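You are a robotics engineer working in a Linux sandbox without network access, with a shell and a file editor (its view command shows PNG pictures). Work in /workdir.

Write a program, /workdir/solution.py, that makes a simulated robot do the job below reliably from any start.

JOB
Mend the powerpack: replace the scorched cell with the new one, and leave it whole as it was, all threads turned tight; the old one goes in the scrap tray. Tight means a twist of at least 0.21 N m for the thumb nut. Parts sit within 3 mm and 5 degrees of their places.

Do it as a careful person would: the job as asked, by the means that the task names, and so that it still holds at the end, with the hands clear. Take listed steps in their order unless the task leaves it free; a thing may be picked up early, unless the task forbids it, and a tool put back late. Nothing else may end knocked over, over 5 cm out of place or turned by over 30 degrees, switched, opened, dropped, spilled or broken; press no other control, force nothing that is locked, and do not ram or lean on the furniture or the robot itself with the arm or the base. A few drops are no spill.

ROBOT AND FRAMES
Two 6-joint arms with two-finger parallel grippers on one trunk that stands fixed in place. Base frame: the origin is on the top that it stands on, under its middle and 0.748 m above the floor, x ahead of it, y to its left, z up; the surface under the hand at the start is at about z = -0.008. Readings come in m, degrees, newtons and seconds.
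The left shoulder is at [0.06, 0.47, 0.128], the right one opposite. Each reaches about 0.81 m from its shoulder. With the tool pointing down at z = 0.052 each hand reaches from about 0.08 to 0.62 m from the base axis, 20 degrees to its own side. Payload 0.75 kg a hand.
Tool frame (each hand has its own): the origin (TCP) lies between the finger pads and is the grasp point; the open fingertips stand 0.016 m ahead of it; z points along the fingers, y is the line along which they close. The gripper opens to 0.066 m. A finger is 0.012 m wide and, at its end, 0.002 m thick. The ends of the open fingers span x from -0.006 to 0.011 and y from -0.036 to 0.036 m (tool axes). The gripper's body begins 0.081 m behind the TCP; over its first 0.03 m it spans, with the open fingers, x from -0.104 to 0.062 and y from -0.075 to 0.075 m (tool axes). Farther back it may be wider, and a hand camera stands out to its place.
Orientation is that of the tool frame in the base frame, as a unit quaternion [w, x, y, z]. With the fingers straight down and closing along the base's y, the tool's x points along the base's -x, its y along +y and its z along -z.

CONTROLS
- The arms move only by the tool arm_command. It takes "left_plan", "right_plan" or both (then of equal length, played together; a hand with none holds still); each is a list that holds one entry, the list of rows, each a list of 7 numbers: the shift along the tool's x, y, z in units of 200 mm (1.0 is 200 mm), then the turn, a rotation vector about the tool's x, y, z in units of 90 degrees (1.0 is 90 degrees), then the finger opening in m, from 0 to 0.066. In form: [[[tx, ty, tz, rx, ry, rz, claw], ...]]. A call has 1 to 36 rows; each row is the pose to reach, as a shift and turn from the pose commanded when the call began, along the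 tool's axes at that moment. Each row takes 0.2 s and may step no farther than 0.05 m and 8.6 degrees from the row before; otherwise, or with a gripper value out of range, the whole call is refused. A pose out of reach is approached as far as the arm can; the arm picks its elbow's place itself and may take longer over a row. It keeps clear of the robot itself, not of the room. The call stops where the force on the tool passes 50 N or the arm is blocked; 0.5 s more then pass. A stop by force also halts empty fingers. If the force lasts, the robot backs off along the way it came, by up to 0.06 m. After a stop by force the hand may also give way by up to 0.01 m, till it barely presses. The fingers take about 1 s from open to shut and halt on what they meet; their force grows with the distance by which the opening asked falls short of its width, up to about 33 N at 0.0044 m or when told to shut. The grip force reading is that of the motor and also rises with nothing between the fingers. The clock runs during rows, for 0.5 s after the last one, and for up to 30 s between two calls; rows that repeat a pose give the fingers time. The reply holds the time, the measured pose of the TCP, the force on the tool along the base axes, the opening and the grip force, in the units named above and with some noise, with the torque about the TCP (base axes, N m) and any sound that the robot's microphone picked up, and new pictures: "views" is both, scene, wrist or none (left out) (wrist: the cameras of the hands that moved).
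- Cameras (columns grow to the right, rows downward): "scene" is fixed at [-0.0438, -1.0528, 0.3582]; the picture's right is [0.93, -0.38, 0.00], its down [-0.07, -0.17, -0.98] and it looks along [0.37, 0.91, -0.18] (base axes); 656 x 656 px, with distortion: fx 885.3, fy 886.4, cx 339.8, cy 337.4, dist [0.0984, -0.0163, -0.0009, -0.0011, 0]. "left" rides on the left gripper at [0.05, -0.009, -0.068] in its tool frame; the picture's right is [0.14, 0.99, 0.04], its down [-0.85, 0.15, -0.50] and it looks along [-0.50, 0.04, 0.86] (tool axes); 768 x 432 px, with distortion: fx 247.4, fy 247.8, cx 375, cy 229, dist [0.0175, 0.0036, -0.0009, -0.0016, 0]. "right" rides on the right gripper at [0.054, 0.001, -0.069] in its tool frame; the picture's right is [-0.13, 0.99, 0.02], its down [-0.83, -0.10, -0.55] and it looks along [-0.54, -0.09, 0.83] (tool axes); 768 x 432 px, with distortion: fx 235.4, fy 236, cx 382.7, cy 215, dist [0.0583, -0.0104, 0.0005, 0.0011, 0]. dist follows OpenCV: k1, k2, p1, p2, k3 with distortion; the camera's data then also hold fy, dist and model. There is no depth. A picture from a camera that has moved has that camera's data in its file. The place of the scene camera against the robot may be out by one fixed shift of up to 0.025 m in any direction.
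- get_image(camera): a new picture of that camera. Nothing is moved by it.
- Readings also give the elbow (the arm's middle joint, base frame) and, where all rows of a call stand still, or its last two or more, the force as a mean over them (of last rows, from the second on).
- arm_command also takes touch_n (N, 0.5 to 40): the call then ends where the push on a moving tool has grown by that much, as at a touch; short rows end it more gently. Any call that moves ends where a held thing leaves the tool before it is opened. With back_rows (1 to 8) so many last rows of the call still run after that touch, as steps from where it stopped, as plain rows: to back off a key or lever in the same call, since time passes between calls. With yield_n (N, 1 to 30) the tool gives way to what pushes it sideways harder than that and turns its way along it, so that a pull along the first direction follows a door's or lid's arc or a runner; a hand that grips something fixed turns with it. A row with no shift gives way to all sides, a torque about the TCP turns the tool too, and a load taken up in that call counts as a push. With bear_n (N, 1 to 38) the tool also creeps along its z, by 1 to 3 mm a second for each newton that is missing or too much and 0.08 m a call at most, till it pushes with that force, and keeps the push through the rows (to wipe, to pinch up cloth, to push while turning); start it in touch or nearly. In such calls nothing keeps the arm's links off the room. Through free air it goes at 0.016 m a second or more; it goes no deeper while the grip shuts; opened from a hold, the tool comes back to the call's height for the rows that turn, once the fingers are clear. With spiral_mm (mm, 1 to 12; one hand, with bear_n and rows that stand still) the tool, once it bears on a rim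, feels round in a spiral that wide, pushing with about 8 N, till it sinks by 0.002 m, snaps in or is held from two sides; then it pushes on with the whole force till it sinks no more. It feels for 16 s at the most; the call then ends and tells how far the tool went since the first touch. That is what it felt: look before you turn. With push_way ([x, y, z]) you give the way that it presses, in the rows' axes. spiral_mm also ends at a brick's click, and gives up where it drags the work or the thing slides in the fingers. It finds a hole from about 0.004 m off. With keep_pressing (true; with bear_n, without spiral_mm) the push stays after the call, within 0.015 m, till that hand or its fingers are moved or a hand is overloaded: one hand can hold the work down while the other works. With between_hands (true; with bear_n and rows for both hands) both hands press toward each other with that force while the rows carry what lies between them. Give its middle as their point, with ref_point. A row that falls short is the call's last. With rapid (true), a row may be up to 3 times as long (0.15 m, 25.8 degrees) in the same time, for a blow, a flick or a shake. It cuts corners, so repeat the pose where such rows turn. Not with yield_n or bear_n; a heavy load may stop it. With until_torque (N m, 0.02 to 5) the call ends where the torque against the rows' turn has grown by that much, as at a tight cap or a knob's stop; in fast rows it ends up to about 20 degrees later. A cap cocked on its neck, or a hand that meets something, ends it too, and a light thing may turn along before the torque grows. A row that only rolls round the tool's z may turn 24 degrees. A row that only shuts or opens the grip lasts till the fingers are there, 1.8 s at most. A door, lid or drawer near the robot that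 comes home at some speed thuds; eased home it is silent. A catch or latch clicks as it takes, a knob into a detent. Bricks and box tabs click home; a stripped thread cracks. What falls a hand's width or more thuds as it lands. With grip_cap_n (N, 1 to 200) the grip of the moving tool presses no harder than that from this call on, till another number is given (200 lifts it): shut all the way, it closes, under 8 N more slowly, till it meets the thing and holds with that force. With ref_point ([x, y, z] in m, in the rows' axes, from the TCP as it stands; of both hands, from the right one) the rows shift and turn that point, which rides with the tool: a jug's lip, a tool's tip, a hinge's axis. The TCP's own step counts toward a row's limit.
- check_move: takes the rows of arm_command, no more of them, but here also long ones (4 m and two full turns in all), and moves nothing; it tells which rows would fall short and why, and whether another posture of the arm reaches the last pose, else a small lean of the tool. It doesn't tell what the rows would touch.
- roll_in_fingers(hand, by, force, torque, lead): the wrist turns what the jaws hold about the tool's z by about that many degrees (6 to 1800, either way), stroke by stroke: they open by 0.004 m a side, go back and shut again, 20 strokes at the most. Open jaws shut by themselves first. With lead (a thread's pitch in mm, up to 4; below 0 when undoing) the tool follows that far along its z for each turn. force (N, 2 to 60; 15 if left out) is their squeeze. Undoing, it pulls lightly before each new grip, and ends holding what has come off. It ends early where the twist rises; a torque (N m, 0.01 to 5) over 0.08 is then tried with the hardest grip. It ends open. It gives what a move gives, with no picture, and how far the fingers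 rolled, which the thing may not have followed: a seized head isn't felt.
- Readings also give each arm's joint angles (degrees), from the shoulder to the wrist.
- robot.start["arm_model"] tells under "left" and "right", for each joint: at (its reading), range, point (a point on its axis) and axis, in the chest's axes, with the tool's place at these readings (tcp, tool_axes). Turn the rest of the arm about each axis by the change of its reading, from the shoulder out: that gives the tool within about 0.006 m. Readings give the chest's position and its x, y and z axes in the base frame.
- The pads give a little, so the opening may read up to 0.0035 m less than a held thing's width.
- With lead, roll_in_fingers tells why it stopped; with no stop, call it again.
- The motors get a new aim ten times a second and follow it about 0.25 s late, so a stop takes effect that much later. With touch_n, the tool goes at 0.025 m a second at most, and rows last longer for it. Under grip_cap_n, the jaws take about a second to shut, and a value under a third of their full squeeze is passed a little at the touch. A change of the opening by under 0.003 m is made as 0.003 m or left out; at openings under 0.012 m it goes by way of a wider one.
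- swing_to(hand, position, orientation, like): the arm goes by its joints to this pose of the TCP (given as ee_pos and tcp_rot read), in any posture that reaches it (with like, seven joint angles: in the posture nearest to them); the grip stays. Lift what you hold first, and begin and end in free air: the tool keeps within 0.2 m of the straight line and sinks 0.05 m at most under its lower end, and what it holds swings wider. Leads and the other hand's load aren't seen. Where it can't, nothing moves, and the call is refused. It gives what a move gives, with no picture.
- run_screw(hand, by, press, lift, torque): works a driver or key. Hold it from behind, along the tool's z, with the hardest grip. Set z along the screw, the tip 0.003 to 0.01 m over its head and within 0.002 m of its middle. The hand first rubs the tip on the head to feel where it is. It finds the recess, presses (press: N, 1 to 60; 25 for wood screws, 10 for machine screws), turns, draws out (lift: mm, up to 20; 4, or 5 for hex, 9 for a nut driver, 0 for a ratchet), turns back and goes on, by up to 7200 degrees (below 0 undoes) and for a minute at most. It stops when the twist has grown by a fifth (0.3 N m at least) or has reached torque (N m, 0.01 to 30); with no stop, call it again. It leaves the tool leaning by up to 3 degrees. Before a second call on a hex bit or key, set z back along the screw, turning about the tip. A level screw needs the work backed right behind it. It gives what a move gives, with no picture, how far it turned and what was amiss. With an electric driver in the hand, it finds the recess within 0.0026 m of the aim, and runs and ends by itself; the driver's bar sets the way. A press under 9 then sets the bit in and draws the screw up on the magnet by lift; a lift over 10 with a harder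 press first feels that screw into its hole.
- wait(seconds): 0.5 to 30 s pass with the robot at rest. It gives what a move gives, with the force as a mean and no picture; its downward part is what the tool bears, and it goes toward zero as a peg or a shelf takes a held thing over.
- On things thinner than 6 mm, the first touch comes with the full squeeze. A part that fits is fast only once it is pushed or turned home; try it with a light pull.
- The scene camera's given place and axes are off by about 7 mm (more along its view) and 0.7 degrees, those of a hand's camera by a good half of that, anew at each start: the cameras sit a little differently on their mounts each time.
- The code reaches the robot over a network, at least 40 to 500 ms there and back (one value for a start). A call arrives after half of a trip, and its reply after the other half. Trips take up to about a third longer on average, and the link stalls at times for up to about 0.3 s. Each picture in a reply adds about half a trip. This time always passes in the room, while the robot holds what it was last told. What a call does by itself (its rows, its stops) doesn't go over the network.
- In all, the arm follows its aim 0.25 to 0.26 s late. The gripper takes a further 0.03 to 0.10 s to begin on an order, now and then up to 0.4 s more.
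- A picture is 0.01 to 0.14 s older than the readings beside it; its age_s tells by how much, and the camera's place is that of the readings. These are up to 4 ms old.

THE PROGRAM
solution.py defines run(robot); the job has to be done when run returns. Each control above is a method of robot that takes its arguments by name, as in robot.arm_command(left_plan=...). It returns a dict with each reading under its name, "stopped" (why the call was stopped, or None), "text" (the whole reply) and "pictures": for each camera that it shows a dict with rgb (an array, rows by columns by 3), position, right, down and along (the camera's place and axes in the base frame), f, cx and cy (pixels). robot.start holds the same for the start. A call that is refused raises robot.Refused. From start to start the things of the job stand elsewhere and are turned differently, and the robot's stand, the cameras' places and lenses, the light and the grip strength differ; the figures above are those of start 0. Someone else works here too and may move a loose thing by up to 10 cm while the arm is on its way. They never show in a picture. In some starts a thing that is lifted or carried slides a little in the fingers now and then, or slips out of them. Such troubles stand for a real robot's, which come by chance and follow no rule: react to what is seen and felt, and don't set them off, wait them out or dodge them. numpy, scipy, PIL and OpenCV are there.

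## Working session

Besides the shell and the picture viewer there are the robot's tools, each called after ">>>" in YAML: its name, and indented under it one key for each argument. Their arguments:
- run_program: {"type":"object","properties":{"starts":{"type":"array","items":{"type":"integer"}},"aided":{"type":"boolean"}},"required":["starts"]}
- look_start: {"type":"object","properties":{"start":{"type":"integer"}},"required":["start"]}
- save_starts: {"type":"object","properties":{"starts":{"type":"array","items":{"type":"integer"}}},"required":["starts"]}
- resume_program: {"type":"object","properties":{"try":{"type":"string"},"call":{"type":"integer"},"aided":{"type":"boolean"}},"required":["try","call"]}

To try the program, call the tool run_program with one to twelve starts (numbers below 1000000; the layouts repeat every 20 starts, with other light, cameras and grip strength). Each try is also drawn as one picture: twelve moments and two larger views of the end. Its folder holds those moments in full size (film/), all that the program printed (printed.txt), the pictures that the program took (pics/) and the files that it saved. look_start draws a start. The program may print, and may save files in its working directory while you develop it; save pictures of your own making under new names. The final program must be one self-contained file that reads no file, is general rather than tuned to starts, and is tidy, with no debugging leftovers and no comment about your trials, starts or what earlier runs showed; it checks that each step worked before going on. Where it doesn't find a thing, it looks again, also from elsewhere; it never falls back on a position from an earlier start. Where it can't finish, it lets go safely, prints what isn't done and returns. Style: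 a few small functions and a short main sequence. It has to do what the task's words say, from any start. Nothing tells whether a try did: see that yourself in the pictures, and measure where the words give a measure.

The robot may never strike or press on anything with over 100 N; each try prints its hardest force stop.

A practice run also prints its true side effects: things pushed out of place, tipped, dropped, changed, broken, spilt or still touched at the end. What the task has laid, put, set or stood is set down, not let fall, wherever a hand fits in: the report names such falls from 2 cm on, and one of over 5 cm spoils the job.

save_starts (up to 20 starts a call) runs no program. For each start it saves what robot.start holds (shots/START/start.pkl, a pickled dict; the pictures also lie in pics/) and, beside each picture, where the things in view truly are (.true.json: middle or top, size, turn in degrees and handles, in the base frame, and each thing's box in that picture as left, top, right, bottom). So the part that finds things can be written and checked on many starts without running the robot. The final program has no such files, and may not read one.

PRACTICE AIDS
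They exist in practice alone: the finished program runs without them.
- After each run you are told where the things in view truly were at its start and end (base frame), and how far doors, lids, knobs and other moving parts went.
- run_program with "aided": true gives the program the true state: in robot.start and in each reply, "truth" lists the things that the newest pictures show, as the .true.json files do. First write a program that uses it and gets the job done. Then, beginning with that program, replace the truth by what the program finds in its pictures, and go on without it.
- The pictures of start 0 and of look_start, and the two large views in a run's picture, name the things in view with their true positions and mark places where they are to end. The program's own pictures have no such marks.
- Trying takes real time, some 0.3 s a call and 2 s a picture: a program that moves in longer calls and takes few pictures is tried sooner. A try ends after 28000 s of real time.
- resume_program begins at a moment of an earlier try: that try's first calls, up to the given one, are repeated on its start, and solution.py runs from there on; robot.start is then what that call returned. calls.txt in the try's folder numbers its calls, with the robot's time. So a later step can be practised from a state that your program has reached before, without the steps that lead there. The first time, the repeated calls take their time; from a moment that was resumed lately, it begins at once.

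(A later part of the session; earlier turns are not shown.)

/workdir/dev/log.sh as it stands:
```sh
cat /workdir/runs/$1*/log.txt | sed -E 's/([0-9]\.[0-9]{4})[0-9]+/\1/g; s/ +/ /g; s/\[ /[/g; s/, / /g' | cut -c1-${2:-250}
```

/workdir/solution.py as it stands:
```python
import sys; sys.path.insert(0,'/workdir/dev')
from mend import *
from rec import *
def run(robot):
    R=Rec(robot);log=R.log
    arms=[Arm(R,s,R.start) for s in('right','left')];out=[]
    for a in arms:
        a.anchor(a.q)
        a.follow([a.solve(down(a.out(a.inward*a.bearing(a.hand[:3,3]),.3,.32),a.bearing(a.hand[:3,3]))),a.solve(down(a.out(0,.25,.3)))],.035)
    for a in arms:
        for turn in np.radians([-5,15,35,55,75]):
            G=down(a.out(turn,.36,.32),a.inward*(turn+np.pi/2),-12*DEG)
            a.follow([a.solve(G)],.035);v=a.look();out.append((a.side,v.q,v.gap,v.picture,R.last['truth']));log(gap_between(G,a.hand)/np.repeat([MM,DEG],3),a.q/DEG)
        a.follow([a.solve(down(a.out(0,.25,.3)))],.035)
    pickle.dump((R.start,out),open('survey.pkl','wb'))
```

```bash
cd /workdir && sh dev/log.sh 012 140 | grep -E "rose" ; for r in 021 022 023; do echo == $r; sh dev/log.sh $r 260 | tail -14; done; tail -22 runs/023_start0/solution.py
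```

```text
[11 p1] 0 rose 0.4 gap 0.0258 [-0.0504 -1.8379 -0.7404 0.2682 0.1347 0.1727]
[13 p1] 1 rose 0.5 gap 0.026 [-0.0634 -1.8842 -0.248 0.2138 -0.2084 0.4439]
[15 p1] 2 rose 0.6 gap 0.026 [-0.0465 -1.9004 -0.228 0.2794 -0.3293 0.4985]
[17 p1] 3 rose 0.5 gap 0.0261 [-0.1397 -1.8868 -0.3442 0.2802 -0.1147 0.2638]
[19 p1] 4 rose 0.4 gap 0.026 [-0.1573 -1.8567 -0.3667 0.1155 0.0177 0.3842]
[22 p2] 5 rose 0.3 gap 0.026 [-0.1148 -1.7588 -0.4564 0.2202 -0.0948 0.4158]
[25 p3] 6 rose 1.7 gap 0.026 [-0.0359 -1.9379 -0.4974 0.2942 -0.1938 0.601 ]
[28 p4] 7 rose 0.4 gap 0.026 [0.0135 -1.8094 -0.2222 0.0857 -0.1226 0.1235]
[31 p5] 8 rose 0.4 gap 0.026 [0.053 -1.9453 -0.2729 0.0875 -0.147 0.1873]
== 021
[26 p10] -0.94 0.03 77.31 [-0.04 0.37 1.55] [(' base' [0.356 0.123 0.057] -80.0 0) ('b nut' [0.34 0.21 0.118] 148.0 0)]
[27 p10] press [-0.08 0.46 1.76 -0.06 -0.35 -79.82] [-9.3 9.2 34.9]
[29 p11] -0.61 0.04 76.41 [-0.01 0.42 1.67] [(' base' [0.356 0.123 0.056] -80.0 0) ('b nut' [0.34 0.21 0.118] 148.0 0)]
[31 p12] -0.74 0.06 75.05 [0.03 0.35 1.72] [(' base' [0.356 0.123 0.056] -80.0 0) ('b nut' [0.34 0.21 0.118] 146.0 0)]
[33 p13] -1.0 0.1 73.8 [0.02 0.39 1.71] [(' base' [0.356 0.123 0.056] -80.0 0) ('b nut' [0.34 0.21 0.118] 145.0 0)]
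[35 p14] -0.49 0.1 71.79 [0.01 0.39 1.7 ] [(' base' [0.356 0.123 0.056] -80.0 0) ('b nut' [0.34 0.21 0.118] 143.0 0)]
[37 p15] -0.91 0.08 70.72 [-0.01 0.42 1.58] [(' base' [0.356 0.123 0.056] -80.0 0) ('b nut' [0.34 0.21 0.118] 142.0 0)]
[39 p16] -0.51 0.05 68.82 [0.06 0.36 1.64] [(' base' [0.356 0.123 0.056] -80.0 0) ('b nut' [0.34 0.21 0.118] 140.0 0)]
[41 p17] -0.99 0.11 67.8 [0.05 0.26 1.64] [(' base' [0.356 0.123 0.056] -80.0 0) ('b nut' [0.34 0.21 0.118] 139.0 0)]
[43 p18] -0.88 0.04 66.19 [0.14 0.26 1.65] [(' base' [0.356 0.123 0.056] -80.0 0) ('b nut' [0.34 0.21 0.118] 138.0 0)]
[45 p19] -0.59 0.04 64.4 [0.13 0.27 1.64] [(' base' [0.356 0.123 0.056] -80.0 0) ('b nut' [0.34 0.21 0.118] 136.0 0)]
[47 p20] -1.07 0.08 63.37 [0.13 0.26 1.64] [(' base' [0.356 0.123 0.056] -80.0 0) ('b nut' [0.34 0.21 0.118] 135.0 0)]
[49 p21] -0.92 0.1 61.72 [0.13 0.19 1.56] [(' base' [0.356 0.123 0.056] -80.0 0) ('b nut' [0.34 0.21 0.118] 133.0 0)]
[51 p22] -0.8 0.12 60.1 [0.26 0.15 1.39] [(' base' [0.356 0.123 0.056] -80.0 0) ('b nut' [0.34 0.21 0.118] 131.0 0)]
== 022
[44 p20] -19.59 0.15 -175.38 0.0262 [-0.6 -0.8 -0.63] [([0.356 0.122 0.057] -81.0 1) ([0.341 0.209 0.118] -108.0 1)]
[46 p21] -21.61 0.08 -175.36 0.0262 [-0.55 -0.86 -0.92] [([0.356 0.122 0.057] -81.0 1) ([0.341 0.209 0.118] -109.0 1)]
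[48 p22] -23.84 0.13 -175.13 0.0264 [-0.59 -0.98 -1.18] [([0.356 0.122 0.057] -81.0 1) ([0.341 0.209 0.118] -109.0 1)]
[49 p22] arm_command left hand out of reach approached as far as the arm can: row 3 (row 3: joint 6 at its end (1 is at the shoulder); short by 0.003 m and 1.0 degrees)
[50 p23] -25.86 0.08 -175.11 0.0266 [-1.03 -1.17 -1.38] [([0.356 0.122 0.057] -81.0 1) ([0.341 0.209 0.118] -110.0 1)]
[51 p23] arm_command STOP stopped in row 3 (left hand): the force on the tool passed its limit at 50 N (the readings are from after the stop); the commanded pose is now the measured one
[52 p24] 0.0 0.04 -175.05 0.0266 [-1.15 -1.85 -1.74] [([0.356 0.122 0.057] -81.0 1) ([0.341 0.209 0.118] -111.0 1)]
[54 p25] -1.95 0.05 -175.1 0.0266 [-1.29 -1.82 -1.77] [([0.356 0.122 0.057] -81.0 1) ([0.341 0.209 0.118] -111.0 1)]
[56 p26] -3.98 0.0 -175.07 0.0266 [-2.02 -2.49 -1.55] [([0.356 0.122 0.057] -81.0 2) ([0.34 0.208 0.118] -112.0 2)]
[58 p27] -5.98 0.01 -175.06 0.0266 [-2.37 -2.78 -1.52] [([0.355 0.122 0.058] -81.0 2) ([0.34 0.208 0.118] -113.0 2)]
[59 p27] arm_command left hand out of reach approached as far as the arm can: row 3 (row 3: joint 6 at its end (1 is at the shoulder); short by 0.003 m and 1.0 degrees)
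[60 p28] -7.96 0.0 -175.08 0.0267 [-3.34 -2.77 -1.27] [([0.355 0.121 0.058] -81.0 2) ([0.339 0.208 0.119] -114.0 2)]
[62 p29] -9.7 -0.03 -175.35 0.0268 [-4.55 -3.22 -1.3 ] [([0.354 0.121 0.058] -81.0 3) ([0.338 0.208 0.119] -115.0 3)]
[64 p30] -11.84 0.05 -175.2 0.0268 [-6.27 -3.67 -0.85] [([0.354 0.121 0.058] -81.0 4) ([0.336 0.207 0.119] -116.0 4)]
== 023
[45 p20] arm_command STOP stopped in row 6 (left hand): the force on the tool passed its limit at 50 N (the readings are from after the stop); the commanded pose is now the measured one
[45 p20] press [1.21 0.72 -1.11 0.08 -0.53 156.57] [-0.7 -0.4 -0.1]
[47 p21] -1.78 0.4 -10.4 0.0258 [1.23 0.68 -1.07] [([0.356 0.125 0.056] -81.0 0) ([0.343 0.212 0.117] 107.0 0)]
[49 p22] -2.54 0.64 -11.64 0.0258 [1.32 0.71 -1.08] [([0.356 0.125 0.056] -81.0 0) ([0.343 0.212 0.117] 105.0 0)]
[51 p23] -2.82 0.71 -13.36 0.0258 [1.36 0.72 -1.06] [([0.356 0.125 0.056] -81.0 0) ([0.343 0.212 0.117] 104.0 0)]
[53 p24] -2.72 0.68 -15.46 0.0258 [1.46 0.72 -1.05] [([0.356 0.125 0.056] -81.0 0) ([0.343 0.212 0.117] 102.0 0)]
[55 p25] -2.79 0.73 -17.39 0.0258 [1.43 0.73 -1.08] [([0.356 0.125 0.056] -81.0 0) ([0.343 0.212 0.117] 100.0 0)]
[57 p26] -3.04 0.76 -19.14 0.0258 [1.43 0.79 -1.06] [([0.356 0.125 0.056] -81.0 0) ([0.343 0.212 0.117] 98.0 0)]
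[59 p27] -3.28 0.75 -20.9 0.0258 [1.45 0.79 -1.05] [([0.356 0.125 0.056] -81.0 0) ([0.343 0.212 0.117] 96.0 0)]
[61 p28] -3.31 0.79 -22.87 0.0258 [1.49 0.78 -1.05] [([0.356 0.125 0.056] -81.0 0) ([0.343 0.212 0.117] 94.0 0)]
[63 p29] -3.11 0.84 -25.07 0.0258 [1.49 0.82 -1.07] [([0.356 0.125 0.056] -81.0 0) ([0.343 0.212 0.117] 92.0 0)]
[65 p30] -3.79 0.89 -26.39 0.0258 [1.55 0.79 -1.07] [([0.356 0.125 0.056] -81.0 0) ([0.343 0.212 0.117] 91.0 0)]
[67 p31] -3.48 0.9 -28.7 0.0258 [1.56 0.78 -1.05] [([0.356 0.125 0.056] -81.0 0) ([0.343 0.212 0.117] 89.0 0)]
[69 p32] -3.78 0.92 -30.4 0.0258 [1.57 0.77 -1.05] [([0.356 0.125 0.056] -81.0 0) ([0.343 0.212 0.117] 87.0 0)]
        go(flat(z=z)@G,G[2,3]+z)
        if z>.03:a.slide(flat(z=.02)@G)
        a.follow([a.hover(G,.012)]);v=look();b.T=a.hand@b.held;s=v.fit(b,slack=np.r_[1,3,1,1,1,2]*U);log(' held',round(s,2),twist(inv(a.hand@b.held)@b.T)/U,tr(k,'base'))
        n=R.n;ok=a.settle(G,pt);log(' settled',ok,R.n-n,gap_between(G@pose(pt),a.hand@pose(pt))/U)
        a.dip(G,pt,beyond=1.2*DEG);log(' dipped',gap_between(G@pose(pt),a.hand@pose(pt))/U);look()
        for i in range(3):
            if a.hand[2,3]<G[2,3]-.004:break
            J=a.forward(a.q)[1][[0,1,5],3:]
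            a.play([a.aim+np.r_[0,0,0,np.linalg.solve(J,min(1,t/10,(35-t)/10)*np.array([.005*np.cos(t*1.),.005*np.sin(t*1.),2.5*DEG*np.sin(t*.62)]))] for t in range(36)])
            log(' wiggled',gap_between(G@pose(pt),a.hand@pose(pt))/U)
        else:raise Trouble('miss')
        a.slide(flat(z=-.002)@H,pace=.008);log(' home',gap_between(H,a.hand)/U)
        poise(min(OPEN,(WIDE[k]+10)*MM));a.slide(flat(z=.05)@H);a.claw=OPEN
    G=a.hand;err=lambda:gap_between(G,a.hand)/U;r6=np.eye(6)[5]*a.inward
    def step(d):
        a.play([a.aim+r6*d*DEG]*3);look();log(round((a.aim-a.q)[5]/DEG,2),a.reply['left_wrist_torque'][2],round(a.q[5]/DEG,2),a.gap,err()[:3],[t[1:] for t in tr('nut','base')[:2]]);return abs((a.aim-a.q)[5])/DEG
    a.play([a.poised()]*3+[a.poised()-r6*x*DEG for x in np.linspace(0,315,15)],[0,0]+[.036]*16);a.set_claw(0)
    for k in range(30):
        if step(10)>1.5:break
    for k in range(5):step(2)
    t=a.aim.copy();t[1]=a.q[1]+6*DEG;t[2]+=1.1*DEG;a.play(list(np.linspace(a.aim,t,6)));log('press',err(),a.reply['left_wrist_force'])
    for k in range(12):step(2)
```

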